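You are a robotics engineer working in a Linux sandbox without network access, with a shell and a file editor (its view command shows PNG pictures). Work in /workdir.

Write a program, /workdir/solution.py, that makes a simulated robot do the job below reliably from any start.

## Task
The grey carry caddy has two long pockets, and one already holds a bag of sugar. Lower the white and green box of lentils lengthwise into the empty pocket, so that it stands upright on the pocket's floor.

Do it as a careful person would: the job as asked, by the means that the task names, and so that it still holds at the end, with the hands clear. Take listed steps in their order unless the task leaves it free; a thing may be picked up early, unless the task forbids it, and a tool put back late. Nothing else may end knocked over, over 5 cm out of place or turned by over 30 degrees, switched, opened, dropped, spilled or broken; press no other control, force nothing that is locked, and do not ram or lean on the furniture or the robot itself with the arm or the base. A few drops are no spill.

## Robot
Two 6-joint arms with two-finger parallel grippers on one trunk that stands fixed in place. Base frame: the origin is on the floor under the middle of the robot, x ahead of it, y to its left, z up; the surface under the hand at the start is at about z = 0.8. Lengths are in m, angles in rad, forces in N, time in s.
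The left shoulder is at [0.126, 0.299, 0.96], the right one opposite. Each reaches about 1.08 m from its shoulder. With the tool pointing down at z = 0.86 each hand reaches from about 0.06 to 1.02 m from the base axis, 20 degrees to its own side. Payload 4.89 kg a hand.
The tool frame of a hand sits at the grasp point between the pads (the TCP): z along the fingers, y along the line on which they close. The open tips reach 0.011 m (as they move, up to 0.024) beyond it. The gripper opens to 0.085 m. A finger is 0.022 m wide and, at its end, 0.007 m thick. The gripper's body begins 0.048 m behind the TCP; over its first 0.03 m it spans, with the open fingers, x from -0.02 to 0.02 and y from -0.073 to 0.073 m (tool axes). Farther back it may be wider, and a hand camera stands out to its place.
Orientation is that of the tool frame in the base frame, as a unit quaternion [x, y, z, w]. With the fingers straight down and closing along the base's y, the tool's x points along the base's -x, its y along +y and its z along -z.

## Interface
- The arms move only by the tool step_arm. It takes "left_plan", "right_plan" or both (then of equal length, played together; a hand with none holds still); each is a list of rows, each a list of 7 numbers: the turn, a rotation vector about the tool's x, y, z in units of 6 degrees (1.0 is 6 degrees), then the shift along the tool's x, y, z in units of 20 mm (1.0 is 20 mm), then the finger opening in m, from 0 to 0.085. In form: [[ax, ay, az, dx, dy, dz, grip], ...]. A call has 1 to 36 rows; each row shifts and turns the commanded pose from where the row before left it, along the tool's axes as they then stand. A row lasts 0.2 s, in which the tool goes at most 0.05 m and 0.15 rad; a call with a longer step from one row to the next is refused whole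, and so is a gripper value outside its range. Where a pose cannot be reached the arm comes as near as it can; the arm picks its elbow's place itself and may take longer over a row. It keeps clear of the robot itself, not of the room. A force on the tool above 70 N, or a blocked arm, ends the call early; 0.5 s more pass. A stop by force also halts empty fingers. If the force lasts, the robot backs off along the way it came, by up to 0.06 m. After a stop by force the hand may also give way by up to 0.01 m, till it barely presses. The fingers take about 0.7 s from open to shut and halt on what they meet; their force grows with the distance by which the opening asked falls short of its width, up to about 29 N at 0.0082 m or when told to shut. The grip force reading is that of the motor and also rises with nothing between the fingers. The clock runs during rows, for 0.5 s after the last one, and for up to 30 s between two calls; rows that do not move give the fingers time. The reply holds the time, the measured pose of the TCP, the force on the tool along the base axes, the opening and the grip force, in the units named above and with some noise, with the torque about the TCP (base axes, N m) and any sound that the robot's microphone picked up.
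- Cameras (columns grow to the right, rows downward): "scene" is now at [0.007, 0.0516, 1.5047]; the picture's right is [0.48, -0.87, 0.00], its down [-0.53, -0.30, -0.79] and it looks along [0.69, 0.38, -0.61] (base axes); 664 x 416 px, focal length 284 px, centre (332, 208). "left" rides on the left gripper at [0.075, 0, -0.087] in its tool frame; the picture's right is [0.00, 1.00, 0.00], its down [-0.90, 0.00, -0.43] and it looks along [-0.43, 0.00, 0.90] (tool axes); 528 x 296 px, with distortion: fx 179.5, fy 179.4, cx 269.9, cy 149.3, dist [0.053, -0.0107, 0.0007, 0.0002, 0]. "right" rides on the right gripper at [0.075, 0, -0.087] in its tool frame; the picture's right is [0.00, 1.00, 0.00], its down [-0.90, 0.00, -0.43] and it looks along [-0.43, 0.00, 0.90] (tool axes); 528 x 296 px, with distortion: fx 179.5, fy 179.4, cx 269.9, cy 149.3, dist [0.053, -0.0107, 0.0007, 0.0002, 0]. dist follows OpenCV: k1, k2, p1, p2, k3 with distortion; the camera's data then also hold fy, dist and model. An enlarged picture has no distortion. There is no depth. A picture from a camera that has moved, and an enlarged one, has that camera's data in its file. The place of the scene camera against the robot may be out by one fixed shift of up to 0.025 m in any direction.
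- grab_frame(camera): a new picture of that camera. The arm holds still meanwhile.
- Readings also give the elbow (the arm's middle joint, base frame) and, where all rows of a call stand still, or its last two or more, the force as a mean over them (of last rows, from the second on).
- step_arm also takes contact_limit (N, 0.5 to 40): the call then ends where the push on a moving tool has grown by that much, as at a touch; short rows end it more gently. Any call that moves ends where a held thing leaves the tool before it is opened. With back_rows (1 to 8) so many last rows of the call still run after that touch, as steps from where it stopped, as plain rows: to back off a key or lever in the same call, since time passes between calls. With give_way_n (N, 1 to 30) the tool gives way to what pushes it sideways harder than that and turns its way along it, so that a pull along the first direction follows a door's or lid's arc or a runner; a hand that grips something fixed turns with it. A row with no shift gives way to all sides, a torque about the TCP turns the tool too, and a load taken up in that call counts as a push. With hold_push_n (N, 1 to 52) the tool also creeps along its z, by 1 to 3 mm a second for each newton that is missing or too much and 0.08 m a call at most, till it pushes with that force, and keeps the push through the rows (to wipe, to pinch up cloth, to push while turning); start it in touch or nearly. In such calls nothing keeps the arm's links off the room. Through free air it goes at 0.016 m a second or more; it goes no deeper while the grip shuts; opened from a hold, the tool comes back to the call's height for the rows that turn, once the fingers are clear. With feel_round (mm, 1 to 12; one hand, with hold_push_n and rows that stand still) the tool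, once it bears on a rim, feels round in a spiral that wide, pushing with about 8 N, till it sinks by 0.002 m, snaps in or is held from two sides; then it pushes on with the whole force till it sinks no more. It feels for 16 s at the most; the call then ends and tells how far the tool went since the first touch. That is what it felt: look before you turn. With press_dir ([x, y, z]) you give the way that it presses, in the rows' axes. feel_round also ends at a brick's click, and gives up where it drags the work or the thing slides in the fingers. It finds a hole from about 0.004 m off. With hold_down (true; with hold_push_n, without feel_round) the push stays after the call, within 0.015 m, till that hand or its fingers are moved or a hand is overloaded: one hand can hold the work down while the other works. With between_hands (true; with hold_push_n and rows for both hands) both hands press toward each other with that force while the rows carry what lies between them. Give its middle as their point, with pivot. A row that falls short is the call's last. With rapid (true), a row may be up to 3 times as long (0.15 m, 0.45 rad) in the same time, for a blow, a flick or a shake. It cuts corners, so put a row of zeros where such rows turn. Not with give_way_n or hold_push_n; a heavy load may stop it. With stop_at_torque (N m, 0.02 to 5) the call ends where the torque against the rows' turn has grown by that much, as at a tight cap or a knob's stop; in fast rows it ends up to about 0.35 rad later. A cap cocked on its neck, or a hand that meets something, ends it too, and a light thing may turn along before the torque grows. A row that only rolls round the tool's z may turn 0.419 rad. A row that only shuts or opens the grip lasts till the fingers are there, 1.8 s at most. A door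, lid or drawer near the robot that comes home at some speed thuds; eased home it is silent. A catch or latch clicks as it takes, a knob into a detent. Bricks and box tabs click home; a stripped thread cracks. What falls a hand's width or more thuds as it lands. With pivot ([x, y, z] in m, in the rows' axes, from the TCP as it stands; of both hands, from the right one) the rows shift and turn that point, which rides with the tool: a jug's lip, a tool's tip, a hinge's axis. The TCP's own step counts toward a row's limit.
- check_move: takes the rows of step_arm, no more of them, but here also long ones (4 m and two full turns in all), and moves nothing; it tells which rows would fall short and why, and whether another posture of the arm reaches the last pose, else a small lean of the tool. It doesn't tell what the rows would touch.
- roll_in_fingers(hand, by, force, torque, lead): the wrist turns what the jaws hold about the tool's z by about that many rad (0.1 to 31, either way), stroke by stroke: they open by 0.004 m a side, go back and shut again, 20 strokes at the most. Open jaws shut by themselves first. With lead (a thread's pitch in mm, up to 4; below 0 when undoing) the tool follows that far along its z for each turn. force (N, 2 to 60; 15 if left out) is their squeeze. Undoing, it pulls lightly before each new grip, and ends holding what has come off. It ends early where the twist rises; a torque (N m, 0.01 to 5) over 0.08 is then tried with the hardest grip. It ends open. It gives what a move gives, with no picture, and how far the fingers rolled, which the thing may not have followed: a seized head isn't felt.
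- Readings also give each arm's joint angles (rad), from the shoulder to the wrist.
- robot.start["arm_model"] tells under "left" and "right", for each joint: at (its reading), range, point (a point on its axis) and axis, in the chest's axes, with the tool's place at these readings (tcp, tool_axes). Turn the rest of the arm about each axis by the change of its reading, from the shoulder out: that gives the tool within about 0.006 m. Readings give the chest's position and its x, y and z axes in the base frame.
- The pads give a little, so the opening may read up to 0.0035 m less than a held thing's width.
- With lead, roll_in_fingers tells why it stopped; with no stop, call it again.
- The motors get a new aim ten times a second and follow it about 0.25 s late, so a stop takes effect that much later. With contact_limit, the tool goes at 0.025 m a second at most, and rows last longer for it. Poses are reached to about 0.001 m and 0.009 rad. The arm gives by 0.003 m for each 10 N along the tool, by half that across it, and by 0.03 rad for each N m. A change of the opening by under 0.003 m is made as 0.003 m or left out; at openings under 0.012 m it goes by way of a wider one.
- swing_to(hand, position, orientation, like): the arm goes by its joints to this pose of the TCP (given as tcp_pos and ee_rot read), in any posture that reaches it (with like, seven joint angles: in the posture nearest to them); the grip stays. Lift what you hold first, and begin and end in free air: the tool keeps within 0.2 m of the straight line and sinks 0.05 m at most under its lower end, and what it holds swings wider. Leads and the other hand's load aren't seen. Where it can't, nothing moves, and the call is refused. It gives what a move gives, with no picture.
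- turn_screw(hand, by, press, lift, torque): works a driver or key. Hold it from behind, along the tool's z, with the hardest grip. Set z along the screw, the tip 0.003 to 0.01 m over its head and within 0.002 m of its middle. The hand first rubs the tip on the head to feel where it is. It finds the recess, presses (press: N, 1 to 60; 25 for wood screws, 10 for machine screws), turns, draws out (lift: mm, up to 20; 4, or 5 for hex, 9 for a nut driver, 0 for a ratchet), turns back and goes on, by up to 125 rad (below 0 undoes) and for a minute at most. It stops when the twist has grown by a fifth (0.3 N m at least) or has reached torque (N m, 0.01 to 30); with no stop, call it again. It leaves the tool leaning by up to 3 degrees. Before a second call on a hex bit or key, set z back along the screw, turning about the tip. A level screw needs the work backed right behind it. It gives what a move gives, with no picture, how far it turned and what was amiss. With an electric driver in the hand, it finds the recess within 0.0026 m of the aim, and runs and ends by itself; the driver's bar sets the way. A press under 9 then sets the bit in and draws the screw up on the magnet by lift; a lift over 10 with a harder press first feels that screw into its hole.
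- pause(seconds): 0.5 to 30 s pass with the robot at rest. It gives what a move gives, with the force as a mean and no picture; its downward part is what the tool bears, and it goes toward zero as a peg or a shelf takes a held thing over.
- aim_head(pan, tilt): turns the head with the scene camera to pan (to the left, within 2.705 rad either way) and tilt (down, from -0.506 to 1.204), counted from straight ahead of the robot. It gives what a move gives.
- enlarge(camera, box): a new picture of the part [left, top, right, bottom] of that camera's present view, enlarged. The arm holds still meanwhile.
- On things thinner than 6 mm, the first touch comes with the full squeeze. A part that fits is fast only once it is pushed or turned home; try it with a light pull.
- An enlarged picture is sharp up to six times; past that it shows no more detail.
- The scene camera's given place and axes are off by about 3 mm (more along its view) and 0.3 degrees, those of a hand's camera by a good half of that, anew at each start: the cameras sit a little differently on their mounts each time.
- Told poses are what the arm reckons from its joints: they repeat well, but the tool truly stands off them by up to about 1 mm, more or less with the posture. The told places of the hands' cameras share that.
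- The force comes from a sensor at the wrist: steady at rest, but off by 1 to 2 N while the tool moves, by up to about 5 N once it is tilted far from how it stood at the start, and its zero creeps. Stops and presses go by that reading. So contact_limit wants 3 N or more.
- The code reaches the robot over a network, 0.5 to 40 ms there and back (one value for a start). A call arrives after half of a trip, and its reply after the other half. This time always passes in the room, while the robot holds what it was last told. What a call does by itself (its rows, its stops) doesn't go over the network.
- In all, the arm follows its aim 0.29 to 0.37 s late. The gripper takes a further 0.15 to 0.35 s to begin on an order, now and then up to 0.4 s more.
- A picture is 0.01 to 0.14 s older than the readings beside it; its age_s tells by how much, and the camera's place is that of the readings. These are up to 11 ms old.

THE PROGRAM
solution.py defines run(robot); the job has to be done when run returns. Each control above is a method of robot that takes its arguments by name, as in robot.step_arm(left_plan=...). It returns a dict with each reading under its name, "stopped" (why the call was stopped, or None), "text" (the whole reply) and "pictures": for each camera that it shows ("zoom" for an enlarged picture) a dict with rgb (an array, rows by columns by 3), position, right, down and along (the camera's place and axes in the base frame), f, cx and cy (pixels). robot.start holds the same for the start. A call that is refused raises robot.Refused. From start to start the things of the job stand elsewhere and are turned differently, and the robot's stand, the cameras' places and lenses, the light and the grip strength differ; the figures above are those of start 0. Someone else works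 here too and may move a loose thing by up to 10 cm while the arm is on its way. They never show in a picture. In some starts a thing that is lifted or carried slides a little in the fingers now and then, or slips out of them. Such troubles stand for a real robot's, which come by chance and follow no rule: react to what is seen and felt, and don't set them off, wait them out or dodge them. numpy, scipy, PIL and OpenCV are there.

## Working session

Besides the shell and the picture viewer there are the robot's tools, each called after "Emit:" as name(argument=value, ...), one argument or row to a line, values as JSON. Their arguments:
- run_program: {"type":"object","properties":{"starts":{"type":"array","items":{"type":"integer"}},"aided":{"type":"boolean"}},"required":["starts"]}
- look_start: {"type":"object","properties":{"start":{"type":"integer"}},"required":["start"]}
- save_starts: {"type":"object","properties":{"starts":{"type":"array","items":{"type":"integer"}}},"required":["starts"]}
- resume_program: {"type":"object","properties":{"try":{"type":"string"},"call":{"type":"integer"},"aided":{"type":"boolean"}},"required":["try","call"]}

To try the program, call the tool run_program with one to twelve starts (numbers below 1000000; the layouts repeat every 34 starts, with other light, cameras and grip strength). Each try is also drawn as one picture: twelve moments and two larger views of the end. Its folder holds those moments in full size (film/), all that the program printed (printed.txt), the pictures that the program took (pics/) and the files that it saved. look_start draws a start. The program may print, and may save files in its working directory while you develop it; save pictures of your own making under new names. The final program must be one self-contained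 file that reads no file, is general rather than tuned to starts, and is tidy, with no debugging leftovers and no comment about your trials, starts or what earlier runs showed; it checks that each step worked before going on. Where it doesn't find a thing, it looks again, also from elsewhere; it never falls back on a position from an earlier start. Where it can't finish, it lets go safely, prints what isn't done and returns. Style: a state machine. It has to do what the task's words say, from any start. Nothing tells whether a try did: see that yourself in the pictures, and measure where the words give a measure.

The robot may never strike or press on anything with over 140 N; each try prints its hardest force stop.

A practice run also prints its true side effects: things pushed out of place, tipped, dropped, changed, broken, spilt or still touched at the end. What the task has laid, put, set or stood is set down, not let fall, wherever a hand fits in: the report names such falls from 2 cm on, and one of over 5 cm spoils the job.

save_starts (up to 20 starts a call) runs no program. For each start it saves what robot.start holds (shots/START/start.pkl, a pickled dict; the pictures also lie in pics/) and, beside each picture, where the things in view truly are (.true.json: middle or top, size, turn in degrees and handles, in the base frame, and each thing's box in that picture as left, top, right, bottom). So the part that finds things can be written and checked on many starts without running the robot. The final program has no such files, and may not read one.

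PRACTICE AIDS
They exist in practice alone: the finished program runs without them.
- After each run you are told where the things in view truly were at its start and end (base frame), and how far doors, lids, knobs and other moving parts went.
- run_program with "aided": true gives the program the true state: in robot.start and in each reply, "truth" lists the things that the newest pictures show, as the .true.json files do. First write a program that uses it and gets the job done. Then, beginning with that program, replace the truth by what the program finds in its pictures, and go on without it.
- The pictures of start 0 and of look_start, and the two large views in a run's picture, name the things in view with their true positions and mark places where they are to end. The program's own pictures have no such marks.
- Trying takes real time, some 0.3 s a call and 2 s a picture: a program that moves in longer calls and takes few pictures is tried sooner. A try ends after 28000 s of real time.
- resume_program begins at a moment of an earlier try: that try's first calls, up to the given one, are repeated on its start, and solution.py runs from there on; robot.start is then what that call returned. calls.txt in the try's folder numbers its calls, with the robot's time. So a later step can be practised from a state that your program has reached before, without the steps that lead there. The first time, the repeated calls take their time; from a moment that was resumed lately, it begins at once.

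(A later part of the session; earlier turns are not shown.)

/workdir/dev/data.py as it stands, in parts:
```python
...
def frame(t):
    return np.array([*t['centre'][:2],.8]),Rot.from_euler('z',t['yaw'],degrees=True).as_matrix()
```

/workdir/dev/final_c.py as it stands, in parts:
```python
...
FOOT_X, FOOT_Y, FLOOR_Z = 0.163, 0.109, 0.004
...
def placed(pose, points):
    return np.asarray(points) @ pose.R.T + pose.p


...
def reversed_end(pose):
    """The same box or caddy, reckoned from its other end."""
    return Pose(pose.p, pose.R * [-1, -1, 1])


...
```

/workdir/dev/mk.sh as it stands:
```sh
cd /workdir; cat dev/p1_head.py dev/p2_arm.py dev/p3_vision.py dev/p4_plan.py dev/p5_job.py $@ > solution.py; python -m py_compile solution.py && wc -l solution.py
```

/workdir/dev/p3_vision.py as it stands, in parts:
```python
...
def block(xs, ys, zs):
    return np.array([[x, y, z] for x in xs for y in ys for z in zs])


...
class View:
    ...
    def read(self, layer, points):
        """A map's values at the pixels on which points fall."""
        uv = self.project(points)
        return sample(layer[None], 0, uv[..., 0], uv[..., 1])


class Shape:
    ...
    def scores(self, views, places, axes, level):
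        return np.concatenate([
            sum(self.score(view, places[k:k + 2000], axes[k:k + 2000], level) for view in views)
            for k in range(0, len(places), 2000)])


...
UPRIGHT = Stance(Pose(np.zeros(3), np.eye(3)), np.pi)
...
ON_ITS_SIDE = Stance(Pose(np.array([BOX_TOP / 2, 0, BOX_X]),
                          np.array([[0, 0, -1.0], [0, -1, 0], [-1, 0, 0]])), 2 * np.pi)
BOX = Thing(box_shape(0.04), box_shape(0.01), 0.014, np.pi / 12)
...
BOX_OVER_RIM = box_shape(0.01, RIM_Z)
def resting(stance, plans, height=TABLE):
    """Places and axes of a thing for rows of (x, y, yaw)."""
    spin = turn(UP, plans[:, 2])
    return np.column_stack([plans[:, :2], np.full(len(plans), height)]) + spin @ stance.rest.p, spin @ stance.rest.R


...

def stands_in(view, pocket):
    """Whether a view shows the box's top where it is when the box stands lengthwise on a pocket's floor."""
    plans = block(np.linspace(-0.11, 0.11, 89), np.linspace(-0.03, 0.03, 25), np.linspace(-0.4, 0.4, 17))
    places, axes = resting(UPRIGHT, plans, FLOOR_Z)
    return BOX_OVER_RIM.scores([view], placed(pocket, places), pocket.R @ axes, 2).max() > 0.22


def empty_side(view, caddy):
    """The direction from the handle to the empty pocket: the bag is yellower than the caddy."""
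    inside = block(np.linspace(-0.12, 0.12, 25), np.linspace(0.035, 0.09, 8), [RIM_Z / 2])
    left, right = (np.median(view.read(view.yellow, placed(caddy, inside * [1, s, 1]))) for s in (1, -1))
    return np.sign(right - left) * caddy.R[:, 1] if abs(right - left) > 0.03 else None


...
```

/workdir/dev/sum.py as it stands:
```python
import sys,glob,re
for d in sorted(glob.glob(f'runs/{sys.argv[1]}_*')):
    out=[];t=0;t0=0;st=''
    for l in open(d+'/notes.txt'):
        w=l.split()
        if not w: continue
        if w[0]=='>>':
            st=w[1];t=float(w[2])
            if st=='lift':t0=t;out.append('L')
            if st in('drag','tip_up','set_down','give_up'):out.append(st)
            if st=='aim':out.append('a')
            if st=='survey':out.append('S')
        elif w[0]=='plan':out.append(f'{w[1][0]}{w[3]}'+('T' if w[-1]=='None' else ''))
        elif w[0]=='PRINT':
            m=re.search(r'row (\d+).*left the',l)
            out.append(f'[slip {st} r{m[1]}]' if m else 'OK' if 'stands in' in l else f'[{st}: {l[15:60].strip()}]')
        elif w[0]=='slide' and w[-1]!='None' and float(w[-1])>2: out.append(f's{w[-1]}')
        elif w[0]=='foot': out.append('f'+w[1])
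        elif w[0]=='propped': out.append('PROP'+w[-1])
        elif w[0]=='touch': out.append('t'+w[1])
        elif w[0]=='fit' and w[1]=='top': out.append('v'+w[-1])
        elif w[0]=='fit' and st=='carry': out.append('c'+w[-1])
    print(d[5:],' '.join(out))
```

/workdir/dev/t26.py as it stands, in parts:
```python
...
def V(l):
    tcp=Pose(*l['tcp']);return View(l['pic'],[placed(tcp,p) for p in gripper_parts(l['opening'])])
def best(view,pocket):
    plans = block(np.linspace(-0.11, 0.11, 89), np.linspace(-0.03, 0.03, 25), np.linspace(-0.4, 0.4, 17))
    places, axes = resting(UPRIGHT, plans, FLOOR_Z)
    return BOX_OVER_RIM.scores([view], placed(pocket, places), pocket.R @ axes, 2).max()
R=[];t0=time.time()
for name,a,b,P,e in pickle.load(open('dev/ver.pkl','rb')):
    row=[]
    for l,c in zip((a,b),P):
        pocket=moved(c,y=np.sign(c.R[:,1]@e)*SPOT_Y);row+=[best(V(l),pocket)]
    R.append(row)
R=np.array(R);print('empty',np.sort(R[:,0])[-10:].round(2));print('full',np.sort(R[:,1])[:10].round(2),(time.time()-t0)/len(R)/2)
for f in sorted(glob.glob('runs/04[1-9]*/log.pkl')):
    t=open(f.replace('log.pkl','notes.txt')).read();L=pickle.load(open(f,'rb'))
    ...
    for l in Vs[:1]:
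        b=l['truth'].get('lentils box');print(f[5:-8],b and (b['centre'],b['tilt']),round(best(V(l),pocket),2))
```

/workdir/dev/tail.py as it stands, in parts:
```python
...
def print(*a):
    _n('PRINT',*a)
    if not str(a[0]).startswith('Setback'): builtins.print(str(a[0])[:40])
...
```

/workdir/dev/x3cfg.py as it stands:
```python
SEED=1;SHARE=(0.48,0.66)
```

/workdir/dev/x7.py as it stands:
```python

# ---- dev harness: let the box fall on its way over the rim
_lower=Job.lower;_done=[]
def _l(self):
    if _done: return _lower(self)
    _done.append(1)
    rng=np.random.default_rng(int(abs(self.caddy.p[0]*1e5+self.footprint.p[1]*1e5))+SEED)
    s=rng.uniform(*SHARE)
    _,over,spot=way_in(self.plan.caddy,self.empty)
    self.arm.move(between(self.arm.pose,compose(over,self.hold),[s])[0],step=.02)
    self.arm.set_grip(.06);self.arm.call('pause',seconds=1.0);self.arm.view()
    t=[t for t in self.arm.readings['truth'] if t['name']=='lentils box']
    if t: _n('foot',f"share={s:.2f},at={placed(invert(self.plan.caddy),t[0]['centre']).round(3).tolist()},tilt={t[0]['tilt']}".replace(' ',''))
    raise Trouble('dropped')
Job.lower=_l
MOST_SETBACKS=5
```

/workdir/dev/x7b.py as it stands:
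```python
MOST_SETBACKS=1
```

```bash
cd /workdir; export OMP_NUM_THREADS=1; python - <<'E'
s=open('dev/t26.py').read()
a=s.index('def best');b=s.index('R=[];')
s=s[:a]+'''def best(view,pocket):
    def top(shape,stance,pocket,level):
        plans = block(np.linspace(-0.11, 0.11, 89), np.linspace(-0.03, 0.03, 25), np.linspace(-0.3, 0.3, 13))
        places, axes = resting(stance, plans, FLOOR_Z)
        return shape.scores([view], placed(pocket, places), pocket.R @ axes, level).max()
    return np.array([top(BOX_OVER_RIM,UPRIGHT,pocket,2),top(BOX.fine,UPRIGHT,pocket,2),max(top(BOX.fine,ON_ITS_SIDE,p,2) for p in (pocket,reversed_end(pocket)))])
'''+s[b:]
s=s.replace("for l,c in zip((a,b),P):","for l,c in ((b,P[1]),):")
a=s.index('R=np.array(R)');b=s.index("for f in sorted(glob.glob('runs/04")
s=s[:a]+"R=np.array(R)[:,0];print((time.time()-t0)/len(R));print(R[np.argsort(R[:,0]-R[:,2])[:6]].round(2));print(R[np.argsort(R[:,1]-R[:,2])[:6]].round(2));print(np.sort(R[:,1])[:5].round(2))\n"+s[b:]
s=s.replace("round(best(V(l),pocket),2)","best(V(l),pocket).round(2)")
open('dev/t27.py','w').write(s)
E
python dev/t27.py; python - <<'E'
import pickle,glob,cv2,numpy as np
ims=[]
for f in sorted(glob.glob('/workdir/runs/041*/log.pkl')):
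    l=[l for l in pickle.load(open(f,'rb')) if l['tag']=='verify'][0]
    ims.append(cv2.resize(np.array(l['pic']['rgb'])[25:175,195:345],None,fx=2,fy=2,interpolation=cv2.INTER_CUBIC))
cv2.imwrite('/workdir/pics/a.png',np.hstack(ims)[...,::-1])
E
```

```text
1.6161317375471007
[[ 0.27 -0.01  0.03]
 [ 0.32  0.08  0.06]
 [ 0.3   0.03  0.04]
 [ 0.31  0.08  0.03]
 [ 0.31  0.02  0.02]
 [ 0.31  0.01  0.02]]
[[ 0.34  0.01  0.05]
 [ 0.27 -0.01  0.03]
 [ 0.32  0.01  0.03]
 [ 0.34  0.02  0.04]
 [ 0.3   0.03  0.04]
 [ 0.3  -0.01  0.  ]]
[-0.01 -0.01  0.    0.01  0.01]
041_start199 ([0.989, 0.105, 0.861], 90) [0.22 0.2  0.35]
041_start204 ([0.567, 0.645, 0.861], 90) [0.23 0.21 0.27]
041_start205 ([0.938, 0.056, 0.861], 90) [0.22 0.17 0.23]
041_start216 ([0.947, 0.132, 0.861], 90) [0.25 0.24 0.32]
```

View /workdir/pics/a.png

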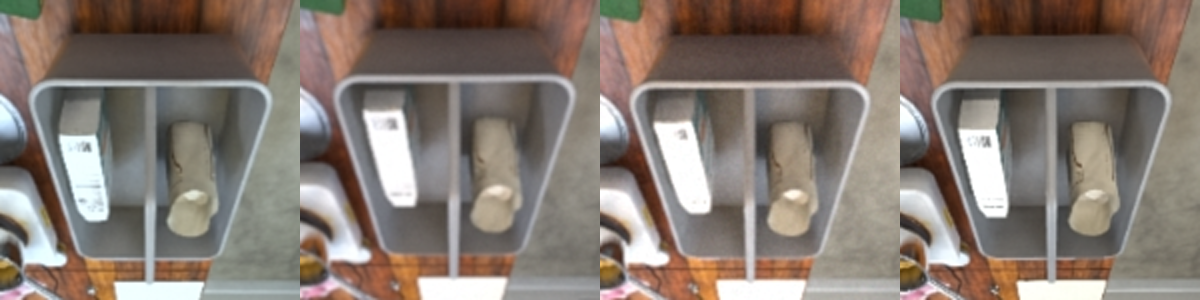

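```bash
cd /workdir; export OMP_NUM_THREADS=1; python - <<'E'
s=open('dev/p3_vision.py').read()
a=s.index('def stands_in');b=s.index('def empty_side')
s=s[:a]+'''def stands_in(view, pocket):
    """Whether a view shows the box standing lengthwise on a pocket's floor, rather than absent or lying there."""
    plans = block(np.linspace(-0.11, 0.11, 89), np.linspace(-0.03, 0.03, 25), np.linspace(-0.3, 0.3, 13))

    def score(shape, stance, frame):
        places, axes = resting(stance, plans, FLOOR_Z)
        return shape.scores([view], placed(frame, places), frame.R @ axes, 2).max()

    lying = max(score(BOX.fine, ON_ITS_SIDE, frame) for frame in (pocket, reversed_end(pocket)))
    return score(BOX_OVER_RIM, UPRIGHT, pocket) > max(0.22, lying + 0.12)


'''+s[b:]
open('dev/p3_vision.py','w').write(s)
s=open('dev/t26.py').read()
a=s.index('def best');b=s.index('R=[];')
s=s[:a]+'best=lambda v,p:float(stands_in(v,p))\n'+s[b:]
open('dev/t28.py','w').write(s)
E
python dev/t28.py; echo "SEED=2;SHARE=(0.40,0.52)" > dev/x3cfg.py; sh dev/mk.sh dev/tail.py dev/x3cfg.py dev/x7.py dev/x7b.py
```

```text
empty [0. 0. 0. 0. 0. 0. 0. 0. 0. 0.]
full [1. 1. 1. 1. 1. 1. 1. 1. 1. 1.] 1.1761425935997154
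041_start199 ([0.989, 0.105, 0.861], 90) 0.0
041_start204 ([0.567, 0.645, 0.861], 90) 0.0
041_start205 ([0.938, 0.056, 0.861], 90) 0.0
041_start216 ([0.947, 0.132, 0.861], 90) 0.0
1300 solution.py
```

```bash
cd /workdir; echo "SEED=2;SHARE=(0.66,0.85)" > dev/x3cfg.py; sh dev/mk.sh dev/tail.py dev/x3cfg.py dev/x7.py dev/x7b.py
```

```text
1300 solution.py
```

Emit:
run_program(
  starts=[199,204,206,196],
  aided=true,
)

```text
start 199: the program ran to its end; ended at 69 s after 38 calls; force stops 0; side effects: lentil box tipped; lentil box was dropped, not set down; picture: runs/042_start199/film.png
truly, at the start (base frame, m): lentils box middle [0.682, -0.102, 0.885], turned -133.0 degrees; cereal bowl middle [0.679, -0.424, 0.834], turned -135.0 degrees; tumbler middle [0.541, -0.491, 0.846], turned -135.0 degrees; trivet middle [0.866, -0.244, 0.809], turned -135.0 degrees; cutlery drawer middle [0.75, -0.114, 0.685], slid to 0.0 (shut 0.0, open 0.33); bag of sugar middle [0.906, 0.225, 0.873], turned -135.0 degrees; sponge middle [0.898, -0.092, 0.816]
truly, at the end (base frame, m): lentils box middle [0.984, 0.125, 0.861], turned 127.0 degrees; sponge middle [0.898, -0.092, 0.816]
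truly, parts that move: cutlery drawer slides from 0 (shut) to 330 (open) mm: 0 at the start, 0 to 0 on the way, 0 at the end; kitchen timer dial turns from 0 (shut) to 355 (open) degrees: 0 at the start, 0 to 0 on the way, 0 at the end; small plate knob turns from 0 (shut) to -250 (open) degrees: -0 at the start, -0 to -0 on the way, -0 at the end
Not done: the box of lentils is not stan

start 204: the program ran to its end; ended at 98 s after 50 calls; force stops 0; side effects: none; picture: runs/042_start204/film.png
truly, at the start (base frame, m): lentils box middle [0.404, 0.346, 0.885], turned 99.0 degrees; bag of sugar middle [0.432, 0.7, 0.873], turned -90.0 degrees; carry caddy middle [0.49, 0.7, 0.905], turned -90.0 degrees; tumbler middle [0.68, -0.065, 0.846], turned -90.0 degrees; cereal bowl middle [0.73, 0.08, 0.834], turned -90.0 degrees; kitchen timer dial middle [0.81, -0.07, 0.848], turned to 0.0 degrees (shut 0.0, open 355.0); kitchen timer middle [0.81, -0.07, 0.817], turned -90.0 degrees; sponge middle [0.65, 0.47, 0.816]; broad wooden spoon middle [0.739, 0.78, 0.973], turned -117.0 degrees; lid middle [0.93, 0.05, 0.859], turned 0.0 degrees; steel pan lid middle [0.76, 0.668, 0.817], turned -90.0 degrees
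truly, at the end (base frame, m): lentils box middle [0.494, 0.27, 0.885], turned 99.0 degrees; cereal bowl middle [0.73, 0.08, 0.834], turned -90.0 degrees; trivet middle [0.735, 0.34, 0.809], turned -90.0 degrees; tumbler middle [0.68, -0.065, 0.846], turned -90.0 degrees
truly, parts that move: kitchen timer dial turns from 0 (shut) to 355 (open) degrees: 0 at the start, 0 to 0 on the way, 0 at the end; cutlery drawer slides from 0 (shut) to 330 (open) mm: 0 at the start, 0 to 0 on the way, 0 at the end
Not done: the box of lentils is not stan

start 206: the program ran to its end; ended at 68 s after 36 calls; force stops 0; side effects: lentil box tipped; lentil box was dropped, not set down; picture: runs/042_start206/film.png
truly, at the start (base frame, m): lentils box middle [0.726, 0.008, 0.885], turned -88.0 degrees; bag of sugar middle [0.906, 0.225, 0.873], turned -135.0 degrees; cereal bowl middle [0.679, -0.424, 0.834], turned -135.0 degrees; carry caddy middle [0.948, 0.184, 0.905], turned -135.0 degrees; tumbler middle [0.541, -0.491, 0.846], turned -135.0 degrees
truly, at the end (base frame, m): lentils box middle [0.968, 0.113, 0.861], turned 130.0 degrees; sponge middle [0.898, -0.092, 0.816]
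truly, parts that move: cutlery drawer slides from 0 (shut) to 330 (open) mm: 0 at the start, 0 to 0 on the way, 0 at the end; small plate knob turns from 0 (shut) to -250 (open) degrees: -0 at the start, -0 to -0 on the way, -0 at the end
Not done: the box of lentils is not stan

start 196: the program ran to its end; ended at 68 s after 35 calls; force stops 0; side effects: lentil box tipped; lentil box was dropped, not set down; picture: runs/042_start196/film.png
truly, at the start (base frame, m): lentils box middle [0.552, -0.197, 0.885], turned 165.0 degrees; cereal bowl middle [0.679, -0.424, 0.834], turned -135.0 degrees; tumbler middle [0.541, -0.491, 0.846], turned -135.0 degrees; trivet middle [0.866, -0.244, 0.809], turned -135.0 degrees
truly, at the end (base frame, m): lentils box middle [0.97, 0.149, 0.861], turned 125.0 degrees; sponge middle [0.898, -0.092, 0.816]
truly, parts that move: cutlery drawer slides from 0 (shut) to 330 (open) mm: 0 at the start, 0 to 0 on the way, 0 at the end; kitchen timer dial turns from 0 (shut) to 355 (open) degrees: 0 at the start, 0 to 0 on the way, 0 at the end; small plate knob turns from 0 (shut) to -250 (open) degrees: -0 at the start, -0 to -0 on the way, -0 at the end
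Not done: the box of lentils is not stan
```

```bash
cd /workdir; python dev/sum.py 042; sh dev/mk.sh; cp solution.py dev/final_d.py
```

```text
042_start196 S r50 a L c0.38 fshare=0.67,at=[-0.006,-0.04,0.061],tilt=90 [carry: dropped.] S r50 [verify: the box is not seen standing in the pocket.] give_up [give_up: the box of lentils is not standing in the ca]
042_start199 S r50 a L c0.42 fshare=0.77,at=[-0.014,-0.069,0.061],tilt=90 [carry: dropped.] S r50 [verify: the box is not seen standing in the pocket.] give_up [give_up: the box of lentils is not standing in the ca]
042_start204 S l50 a L [slip lift r9] S l50 a L [lift: the box has slid too far in the fingers.] give_up [give_up: the box of lentils is not standing in the ca] set_down t25.8
042_start206 S r50 a L c0.35 fshare=0.68,at=[-0.03,-0.064,0.061],tilt=90 [carry: dropped.] S r50 [verify: the box is not seen standing in the pocket.] give_up [give_up: the box of lentils is not standing in the ca]
1229 solution.py
```

Emit:
run_program(
  starts=[2041,2076,2111,2146,2181,2216,2253,2289,2325,2360,2396,2431],
)

```text
start 2041: the program ran to its end; ended at 62 s after 33 calls; force stops 0; side effects: none; picture: runs/043_start2041/film.png
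truly, at the start (base frame, m): lentils box middle [0.578, -0.189, 0.885], turned 36.0 degrees; cereal bowl middle [0.643, -0.46, 0.834], turned -135.0 degrees; tumbler middle [0.506, -0.527, 0.846], turned -135.0 degrees; bag of sugar middle [0.871, 0.19, 0.873], turned -135.0 degrees; trivet middle [0.831, -0.279, 0.809], turned -135.0 degrees; carry caddy middle [0.912, 0.148, 0.905], turned -135.0 degrees; kitchen timer dial middle [0.594, -0.622, 0.848], turned to 0.0 degrees (shut 0.0, open 355.0); kitchen timer middle [0.594, -0.622, 0.817], turned -135.0 degrees
truly, at the end (base frame, m): lentils box middle [0.901, 0.036, 0.889], turned 45.0 degrees; sponge middle [0.863, -0.127, 0.816]
truly, parts that move: kitchen timer dial turns from 0 (shut) to 355 (open) degrees: 0 at the start, 0 to 0 on the way, 0 at the end; cutlery drawer slides from 0 (shut) to 330 (open) mm: 0 at the start, 0 to 0 on the way, 0 at the end; small plate knob turns from 0 (shut) to -250 (open) degrees: -0 at the start, -0 to -0 on the way, -0 at the end
The box of lentils stands in the pocket.

start 2076: the program ran to its end; ended at 67 s after 33 calls; force stops 0; side effects: none; picture: runs/043_start2076/film.png
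truly, at the start (base frame, m): lentils box middle [0.726, 0.008, 0.885], turned -88.0 degrees; cereal bowl middle [0.679, -0.424, 0.834], turned -135.0 degrees; tumbler middle [0.541, -0.491, 0.846], turned -135.0 degrees; trivet middle [0.866, -0.244, 0.809], turned -135.0 degrees; bag of sugar middle [0.906, 0.225, 0.873], turned -135.0 degrees; sponge middle [0.898, -0.092, 0.816]; carry caddy middle [0.948, 0.184, 0.905], turned -135.0 degrees; kitchen timer dial middle [0.629, -0.587, 0.848], turned to 0.0 degrees (shut 0.0, open 355.0); cutlery drawer middle [0.75, -0.114, 0.685], slid to 0.0 (shut 0.0, open 0.33)
truly, at the end (base frame, m): lentils box middle [0.935, 0.073, 0.889], turned -135.0 degrees; sponge middle [0.898, -0.092, 0.816]
truly, parts that move: kitchen timer dial turns from 0 (shut) to 355 (open) degrees: 0 at the start, 0 to 0 on the way, 0 at the end; cutlery drawer slides from 0 (shut) to 330 (open) mm: 0 at the start, 0 to 0 on the way, 0 at the end; small plate knob turns from 0 (shut) to -250 (open) degrees: -0 at the start, -0 to -0 on the way, -0 at the end
The box of lentils stands in the pocket.

start 2111: the program ran to its end; ended at 107 s after 56 calls; force stops 0; side effects: none; picture: runs/043_start2111/film.png
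truly, at the start (base frame, m): lentils box middle [0.485, -0.247, 0.885], turned -138.0 degrees; cereal bowl middle [0.644, -0.459, 0.834], turned -135.0 degrees; bag of sugar middle [0.871, 0.19, 0.873], turned -135.0 degrees; tumbler middle [0.506, -0.527, 0.846], turned -135.0 degrees; kitchen timer dial middle [0.594, -0.622, 0.848], turned to 0.0 degrees (shut 0.0, open 355.0); lid middle [0.764, -0.622, 0.859], turned -45.0 degrees; carry caddy middle [0.912, 0.149, 0.905], turned -135.0 degrees; kitchen timer middle [0.594, -0.622, 0.817], turned -135.0 degrees; trivet middle [0.831, -0.279, 0.809], turned -135.0 degrees; food box middle [0.764, -0.622, 0.83], turned -45.0 degrees; pasta bowl middle [0.976, -0.467, 0.822], turned -135.0 degrees; serving spoon middle [0.877, -0.587, 0.811], turned -45.0 degrees; sponge middle [0.863, -0.127, 0.816]; spoon rest middle [0.732, -0.753, 0.814], turned -45.0 degrees; cutlery drawer middle [0.715, -0.149, 0.685], slid to 0.0 (shut 0.0, open 0.33)
truly, at the end (base frame, m): lentils box middle [0.904, 0.038, 0.889], turned 45.0 degrees; sponge middle [0.863, -0.127, 0.816]
truly, parts that move: kitchen timer dial turns from 0 (shut) to 355 (open) degrees: 0 at the start, 0 to 0 on the way, 0 at the end; cutlery drawer slides from 0 (shut) to 330 (open) mm: 0 at the start, 0 to 0 on the way, 0 at the end; small plate knob turns from 0 (shut) to -250 (open) degrees: -0 at the start, -0 to -0 on the way, -0 at the end
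Setback: stopped in row 22 (right hand): the held thing left the tool; the commanded pose is now the measured one.
The box of lentils stands in the pocket.

start 2146: the program ran to its end; ended at 64 s after 33 calls; force stops 0; side effects: none; picture: runs/043_start2146/film.png
truly, at the start (base frame, m): lentils box middle [0.561, -0.17, 0.885], turned -164.0 degrees; trivet middle [0.831, -0.279, 0.809], turned -135.0 degrees; cereal bowl middle [0.644, -0.459, 0.834], turned -135.0 degrees; sponge middle [0.863, -0.127, 0.816]; tumbler middle [0.506, -0.527, 0.846], turned -135.0 degrees; cutlery drawer middle [0.715, -0.149, 0.685], slid to 0.0 (shut 0.0, open 0.33); kitchen timer dial middle [0.594, -0.622, 0.848], turned to 0.0 degrees (shut 0.0, open 355.0); lid middle [0.764, -0.622, 0.859], turned -45.0 degrees; kitchen timer middle [0.594, -0.622, 0.817], turned -135.0 degrees; food box middle [0.764, -0.622, 0.83], turned -45.0 degrees; bag of sugar middle [0.871, 0.19, 0.873], turned -135.0 degrees; pasta bowl middle [0.976, -0.467, 0.822], turned -135.0 degrees
truly, at the end (base frame, m): lentils box middle [0.9, 0.037, 0.889], turned -135.0 degrees; sponge middle [0.863, -0.127, 0.816]
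truly, parts that move: cutlery drawer slides from 0 (shut) to 330 (open) mm: 0 at the start, 0 to 0 on the way, 0 at the end; kitchen timer dial turns from 0 (shut) to 355 (open) degrees: 0 at the start, 0 to 0 on the way, 0 at the end; small plate knob turns from 0 (shut) to -250 (open) degrees: -0 at the start, -0 to -0 on the way, -0 at the end
The box of lentils stands in the pocket.

start 2181: the program ran to its end; ended at 64 s after 33 calls; force stops 0; side effects: none; picture: runs/043_start2181/film.png
truly, at the start (base frame, m): lentils box middle [0.46, -0.212, 0.885], turned 102.0 degrees; caddy top [0.918, 0.072, 0.804], turned -135.0 degrees; bag of sugar middle [0.835, 0.155, 0.873], turned -135.0 degrees; cereal bowl middle [0.608, -0.495, 0.834], turned -135.0 degrees; trivet middle [0.796, -0.315, 0.809], turned -135.0 degrees; carry caddy middle [0.877, 0.113, 0.905], turned -135.0 degrees; tumbler middle [0.47, -0.562, 0.846], turned -135.0 degrees; sponge middle [0.827, -0.162, 0.816]; kitchen timer dial middle [0.559, -0.658, 0.848], turned to 0.0 degrees (shut 0.0, open 355.0); lid middle [0.728, -0.657, 0.859], turned -45.0 degrees; cutlery drawer middle [0.679, -0.184, 0.685], slid to 0.0 (shut 0.0, open 0.33); kitchen timer middle [0.559, -0.658, 0.817], turned -135.0 degrees; food box middle [0.728, -0.657, 0.83], turned -45.0 degrees
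truly, at the end (base frame, m): lentils box middle [0.861, 0.003, 0.889], turned 46.0 degrees; sponge middle [0.827, -0.162, 0.816]
truly, parts that move: kitchen timer dial turns from 0 (shut) to 355 (open) degrees: 0 at the start, 0 to 0 on the way, 0 at the end; cutlery drawer slides from 0 (shut) to 330 (open) mm: 0 at the start, 0 to 0 on the way, 0 at the end; small plate knob turns from 0 (shut) to -250 (open) degrees: -0 at the start, -0 to -0 on the way, -0 at the end
The box of lentils stands in the pocket.

start 2216: the program ran to its end; ended at 211 s after 111 calls; force stops 0; side effects: none; picture: runs/043_start2216/film.png
truly, at the start (base frame, m): lentils box middle [0.587, -0.068, 0.885], turned -115.0 degrees; bag of sugar middle [0.906, 0.225, 0.873], turned -135.0 degrees; cereal bowl middle [0.679, -0.424, 0.834], turned -135.0 degrees; carry caddy middle [0.948, 0.184, 0.905], turned -135.0 degrees; tumbler middle [0.541, -0.491, 0.846], turned -135.0 degrees; trivet middle [0.866, -0.244, 0.809], turned -135.0 degrees
truly, at the end (base frame, m): lentils box middle [0.935, 0.073, 0.889], turned -134.0 degrees; sponge middle [0.898, -0.092, 0.816]
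truly, parts that move: cutlery drawer slides from 0 (shut) to 330 (open) mm: 0 at the start, 0 to 0 on the way, 0 at the end; kitchen timer dial turns from 0 (shut) to 355 (open) degrees: 0 at the start, 0 to 0 on the way, 0 at the end; small plate knob turns from 0 (shut) to -250 (open) degrees: -0 at the start, -0 to -0 on the way, -0 at the end
Setback: stopped in row 9 (right hand): the held thing left the tool; the commanded pose is now the measured one.
Setback: stopped in row 5 (right hand): the held thing left the tool; the commanded pose is now the measured one.
Setback: the box has slid too far in the fingers.
Setback: stopped in row 9 (right hand): the held thing left the tool; the commanded pose is now the measured one.
The box of lentils stands in the pocket.

start 2253: the program ran to its end; ended at 67 s after 36 calls; force stops 0; side effects: none; picture: runs/043_start2253/film.png
truly, at the start (base frame, m): lentils box middle [0.52, -0.265, 0.885], turned 91.0 degrees; cereal bowl middle [0.644, -0.459, 0.834], turned -135.0 degrees; tumbler middle [0.506, -0.527, 0.846], turned -135.0 degrees; kitchen timer dial middle [0.594, -0.622, 0.848], turned to 0.0 degrees (shut 0.0, open 355.0); bag of sugar middle [0.871, 0.19, 0.873], turned -135.0 degrees; trivet middle [0.831, -0.279, 0.809], turned -135.0 degrees; kitchen timer middle [0.594, -0.622, 0.817], turned -135.0 degrees; carry caddy middle [0.912, 0.149, 0.905], turned -135.0 degrees; lid middle [0.764, -0.622, 0.859], turned -45.0 degrees; food box middle [0.764, -0.622, 0.83], turned -45.0 degrees
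truly, at the end (base frame, m): lentils box middle [0.9, 0.037, 0.889], turned 45.0 degrees; sponge middle [0.863, -0.127, 0.816]
truly, parts that move: kitchen timer dial turns from 0 (shut) to 355 (open) degrees: 0 at the start, 0 to 0 on the way, 0 at the end; cutlery drawer slides from 0 (shut) to 330 (open) mm: 0 at the start, 0 to 0 on the way, 0 at the end; small plate knob turns from 0 (shut) to -250 (open) degrees: -0 at the start, -0 to -0 on the way, -0 at the end
The box of lentils stands in the pocket.

start 2289: the program ran to its end; ended at 66 s after 33 calls; force stops 0; side effects: none; picture: runs/043_start2289/film.png
truly, at the start (base frame, m): lentils box middle [0.667, 0.032, 0.885], turned -57.0 degrees; bag of sugar middle [0.835, 0.225, 0.873], turned -135.0 degrees; carry caddy middle [0.877, 0.184, 0.905], turned -135.0 degrees; cereal bowl middle [0.608, -0.424, 0.834], turned -135.0 degrees; trivet middle [0.795, -0.244, 0.809], turned -135.0 degrees; sponge middle [0.827, -0.092, 0.816]; cutlery drawer middle [0.679, -0.114, 0.685], slid to 0.0 (shut 0.0, open 0.33); tumbler middle [0.47, -0.491, 0.846], turned -135.0 degrees
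truly, at the end (base frame, m): lentils box middle [0.867, 0.077, 0.889], turned 45.0 degrees; sponge middle [0.827, -0.092, 0.816]
truly, parts that move: cutlery drawer slides from 0 (shut) to 330 (open) mm: 0 at the start, 0 to 0 on the way, 0 at the end; small plate knob turns from 0 (shut) to -250 (open) degrees: -0 at the start, -0 to -0 on the way, -0 at the end
The box of lentils stands in the pocket.

start 2325: the program ran to its end; ended at 62 s after 32 calls; force stops 0; side effects: none; picture: runs/043_start2325/film.png
truly, at the start (base frame, m): lentils box middle [0.572, -0.155, 0.885], turned 6.0 degrees; caddy top [0.918, 0.142, 0.804], turned -135.0 degrees; cereal bowl middle [0.608, -0.424, 0.834], turned -135.0 degrees; trivet middle [0.795, -0.244, 0.809], turned -135.0 degrees; tumbler middle [0.47, -0.491, 0.846], turned -135.0 degrees; bag of sugar middle [0.835, 0.225, 0.873], turned -135.0 degrees; lid middle [0.728, -0.587, 0.859], turned -45.0 degrees; kitchen timer dial middle [0.559, -0.587, 0.848], turned to 0.0 degrees (shut 0.0, open 355.0); kitchen timer middle [0.559, -0.587, 0.817], turned -135.0 degrees; food box middle [0.728, -0.587, 0.83], turned -45.0 degrees; carry caddy middle [0.877, 0.184, 0.905], turned -135.0 degrees; sponge middle [0.827, -0.092, 0.816]
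truly, at the end (base frame, m): lentils box middle [0.865, 0.077, 0.889], turned 45.0 degrees; sponge middle [0.827, -0.092, 0.816]
truly, parts that move: kitchen timer dial turns from 0 (shut) to 355 (open) degrees: 0 at the start, 0 to 0 on the way, 0 at the end; cutlery drawer slides from 0 (shut) to 330 (open) mm: 0 at the start, 0 to 0 on the way, 0 at the end; small plate knob turns from 0 (shut) to -250 (open) degrees: -0 at the start, -0 to -0 on the way, -0 at the end
The box of lentils stands in the pocket.

start 2360: the program ran to its end; ended at 75 s after 37 calls; force stops 0; side effects: none; picture: runs/043_start2360/film.png
truly, at the start (base frame, m): lentils box middle [0.479, -0.364, 0.885], turned -25.0 degrees; cereal bowl middle [0.644, -0.459, 0.834], turned -135.0 degrees; tumbler middle [0.506, -0.527, 0.846], turned -135.0 degrees; kitchen timer dial middle [0.594, -0.622, 0.848], turned to 0.0 degrees (shut 0.0, open 355.0); kitchen timer middle [0.594, -0.622, 0.817], turned -135.0 degrees; lid middle [0.764, -0.622, 0.859], turned -45.0 degrees; trivet middle [0.831, -0.279, 0.809], turned -135.0 degrees; food box middle [0.764, -0.622, 0.83], turned -45.0 degrees; bag of sugar middle [0.871, 0.19, 0.873], turned -135.0 degrees; carry caddy middle [0.912, 0.149, 0.905], turned -135.0 degrees
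truly, at the end (base frame, m): lentils box middle [0.899, 0.036, 0.889], turned 45.0 degrees; sponge middle [0.863, -0.127, 0.816]
truly, parts that move: kitchen timer dial turns from 0 (shut) to 355 (open) degrees: 0 at the start, 0 to 0 on the way, 0 at the end; cutlery drawer slides from 0 (shut) to 330 (open) mm: 0 at the start, 0 to 0 on the way, 0 at the end; small plate knob turns from 0 (shut) to -250 (open) degrees: -0 at the start, -0 to -0 on the way, -0 at the end
Setback: the box slipped from the fingers.
The box of lentils stands in the pocket.

start 2396: the program ran to its end; ended at 176 s after 86 calls; force stops 0; side effects: none; picture: runs/043_start2396/film.png
truly, at the start (base frame, m): lentils box middle [0.607, -0.288, 0.885], turned 142.0 degrees; cereal bowl middle [0.643, -0.46, 0.834], turned -135.0 degrees; tumbler middle [0.506, -0.527, 0.846], turned -135.0 degrees; trivet middle [0.831, -0.279, 0.809], turned -135.0 degrees; bag of sugar middle [0.871, 0.19, 0.873], turned -135.0 degrees; kitchen timer dial middle [0.594, -0.622, 0.848], turned to 0.0 degrees (shut 0.0, open 355.0); cutlery drawer middle [0.715, -0.149, 0.685], slid to 0.0 (shut 0.0, open 0.33); carry caddy middle [0.912, 0.148, 0.905], turned -135.0 degrees; kitchen timer middle [0.594, -0.622, 0.817], turned -135.0 degrees; sponge middle [0.863, -0.127, 0.816]
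truly, at the end (base frame, m): lentils box middle [0.903, 0.037, 0.889], turned -136.0 degrees; sponge middle [0.863, -0.127, 0.816]
truly, parts that move: kitchen timer dial turns from 0 (shut) to 355 (open) degrees: 0 at the start, 0 to 0 on the way, 0 at the end; cutlery drawer slides from 0 (shut) to 330 (open) mm: 0 at the start, 0 to 0 on the way, 0 at the end; small plate knob turns from 0 (shut) to -250 (open) degrees: -0 at the start, -0 to -0 on the way, -0 at the end
Setback: stopped in row 7 (right hand): the held thing left the tool; the commanded pose is now the measured one.
Setback: stopped in row 7 (right hand): the held thing left the tool; the commanded pose is now the measured one.
The box of lentils stands in the pocket.

start 2431: the program ran to its end; ended at 62 s after 33 calls; force stops 0; side effects: none; picture: runs/043_start2431/film.png
truly, at the start (base frame, m): lentils box middle [0.663, -0.224, 0.885], turned 12.0 degrees; cereal bowl middle [0.643, -0.46, 0.834], turned -135.0 degrees; bag of sugar middle [0.871, 0.19, 0.873], turned -135.0 degrees; tumbler middle [0.506, -0.527, 0.846], turned -135.0 degrees; carry caddy middle [0.912, 0.148, 0.905], turned -135.0 degrees; trivet middle [0.831, -0.279, 0.809], turned -135.0 degrees; sponge middle [0.863, -0.127, 0.816]; kitchen timer dial middle [0.594, -0.622, 0.848], turned to 0.0 degrees (shut 0.0, open 355.0); cutlery drawer middle [0.715, -0.149, 0.685], slid to 0.0 (shut 0.0, open 0.33); kitchen timer middle [0.594, -0.622, 0.817], turned -135.0 degrees
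truly, at the end (base frame, m): lentils box middle [0.903, 0.032, 0.889], turned 43.0 degrees; caddy top [0.954, 0.107, 0.804], turned -135.0 degrees; sponge middle [0.863, -0.127, 0.816]
truly, parts that move: kitchen timer dial turns from 0 (shut) to 355 (open) degrees: 0 at the start, 0 to 0 on the way, 0 at the end; cutlery drawer slides from 0 (shut) to 330 (open) mm: 0 at the start, 0 to 0 on the way, 0 at the end; small plate knob turns from 0 (shut) to -250 (open) degrees: -0 at the start, -0 to -0 on the way, -0 at the end
The box of lentils stands in the pocket.
```

View /workdir/runs/043_start2360/film.png

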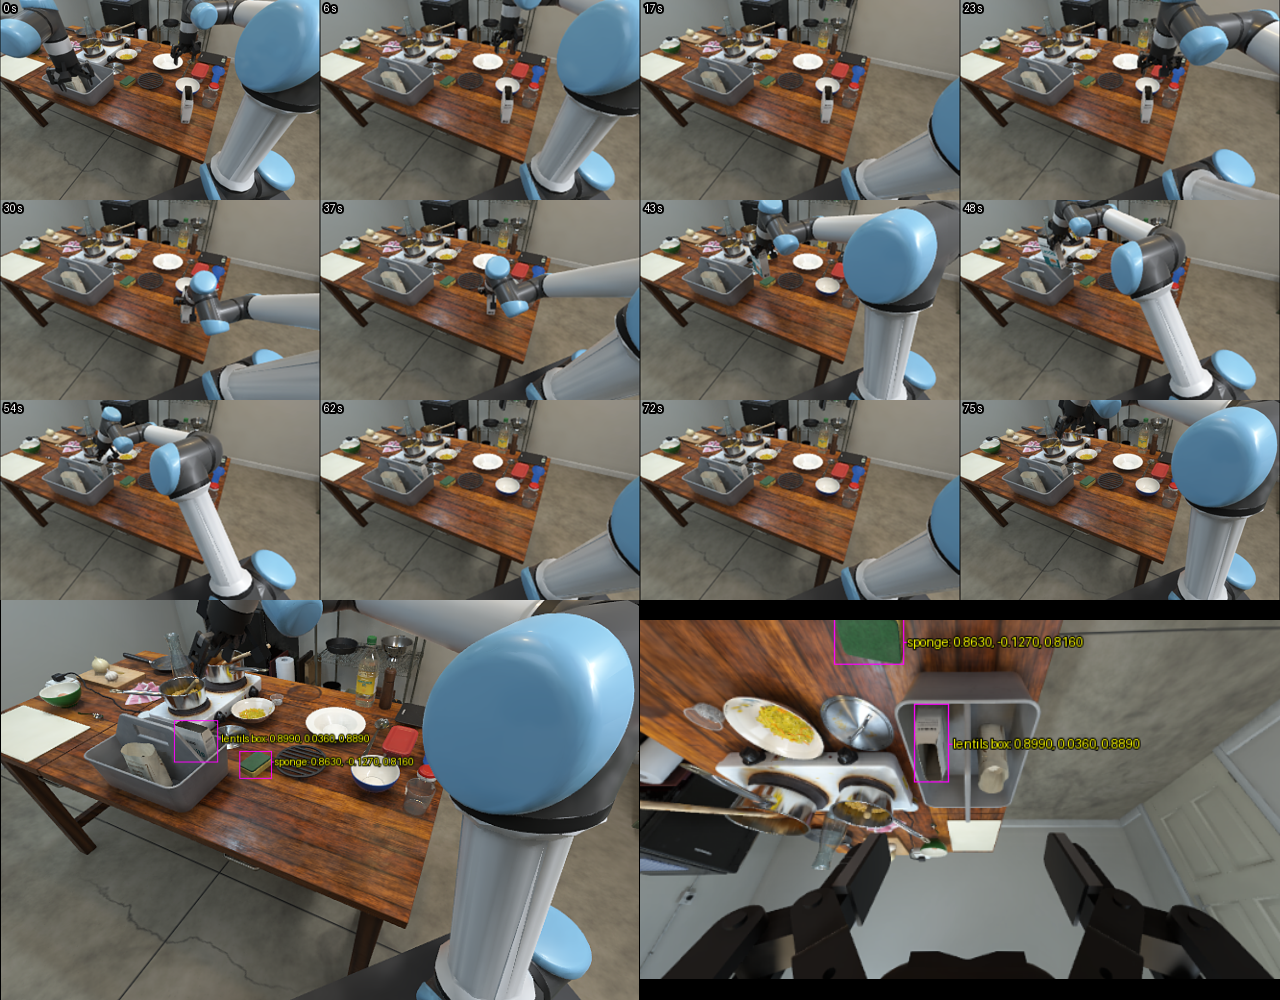

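```bash
cd /workdir; tail -17 runs/043_start2360/calls.txt | tr '\n' ';'; echo; tail -14 runs/043_start2431/calls.txt | tr '\n' ';'; cmp solution.py dev/final_d.py && echo clean
```

```text
21 42.8 s step_arm;22 42.9 s grab_frame;23 46.6 s step_arm;24 46.6 s grab_frame;25 48.5 s step_arm;26 52.0 s step_arm;27 53.1 s pause;28 54.2 s pause;29 56.0 s step_arm;30 57.9 s step_arm;31 61.6 s step_arm;32 65.1 s step_arm;33 65.2 s grab_frame;34 65.2 s grab_frame;35 72.3 s step_arm;36 75.2 s step_arm;37 75.3 s grab_frame;
20 37.2 s grab_frame;21 39.7 s step_arm;22 39.8 s grab_frame;23 43.1 s step_arm;24 43.1 s grab_frame;25 44.8 s step_arm;26 52.0 s step_arm;27 53.1 s pause;28 54.8 s step_arm;29 56.6 s step_arm;30 58.1 s step_arm;31 59.9 s step_arm;32 61.8 s step_arm;33 61.8 s grab_frame;clean
```

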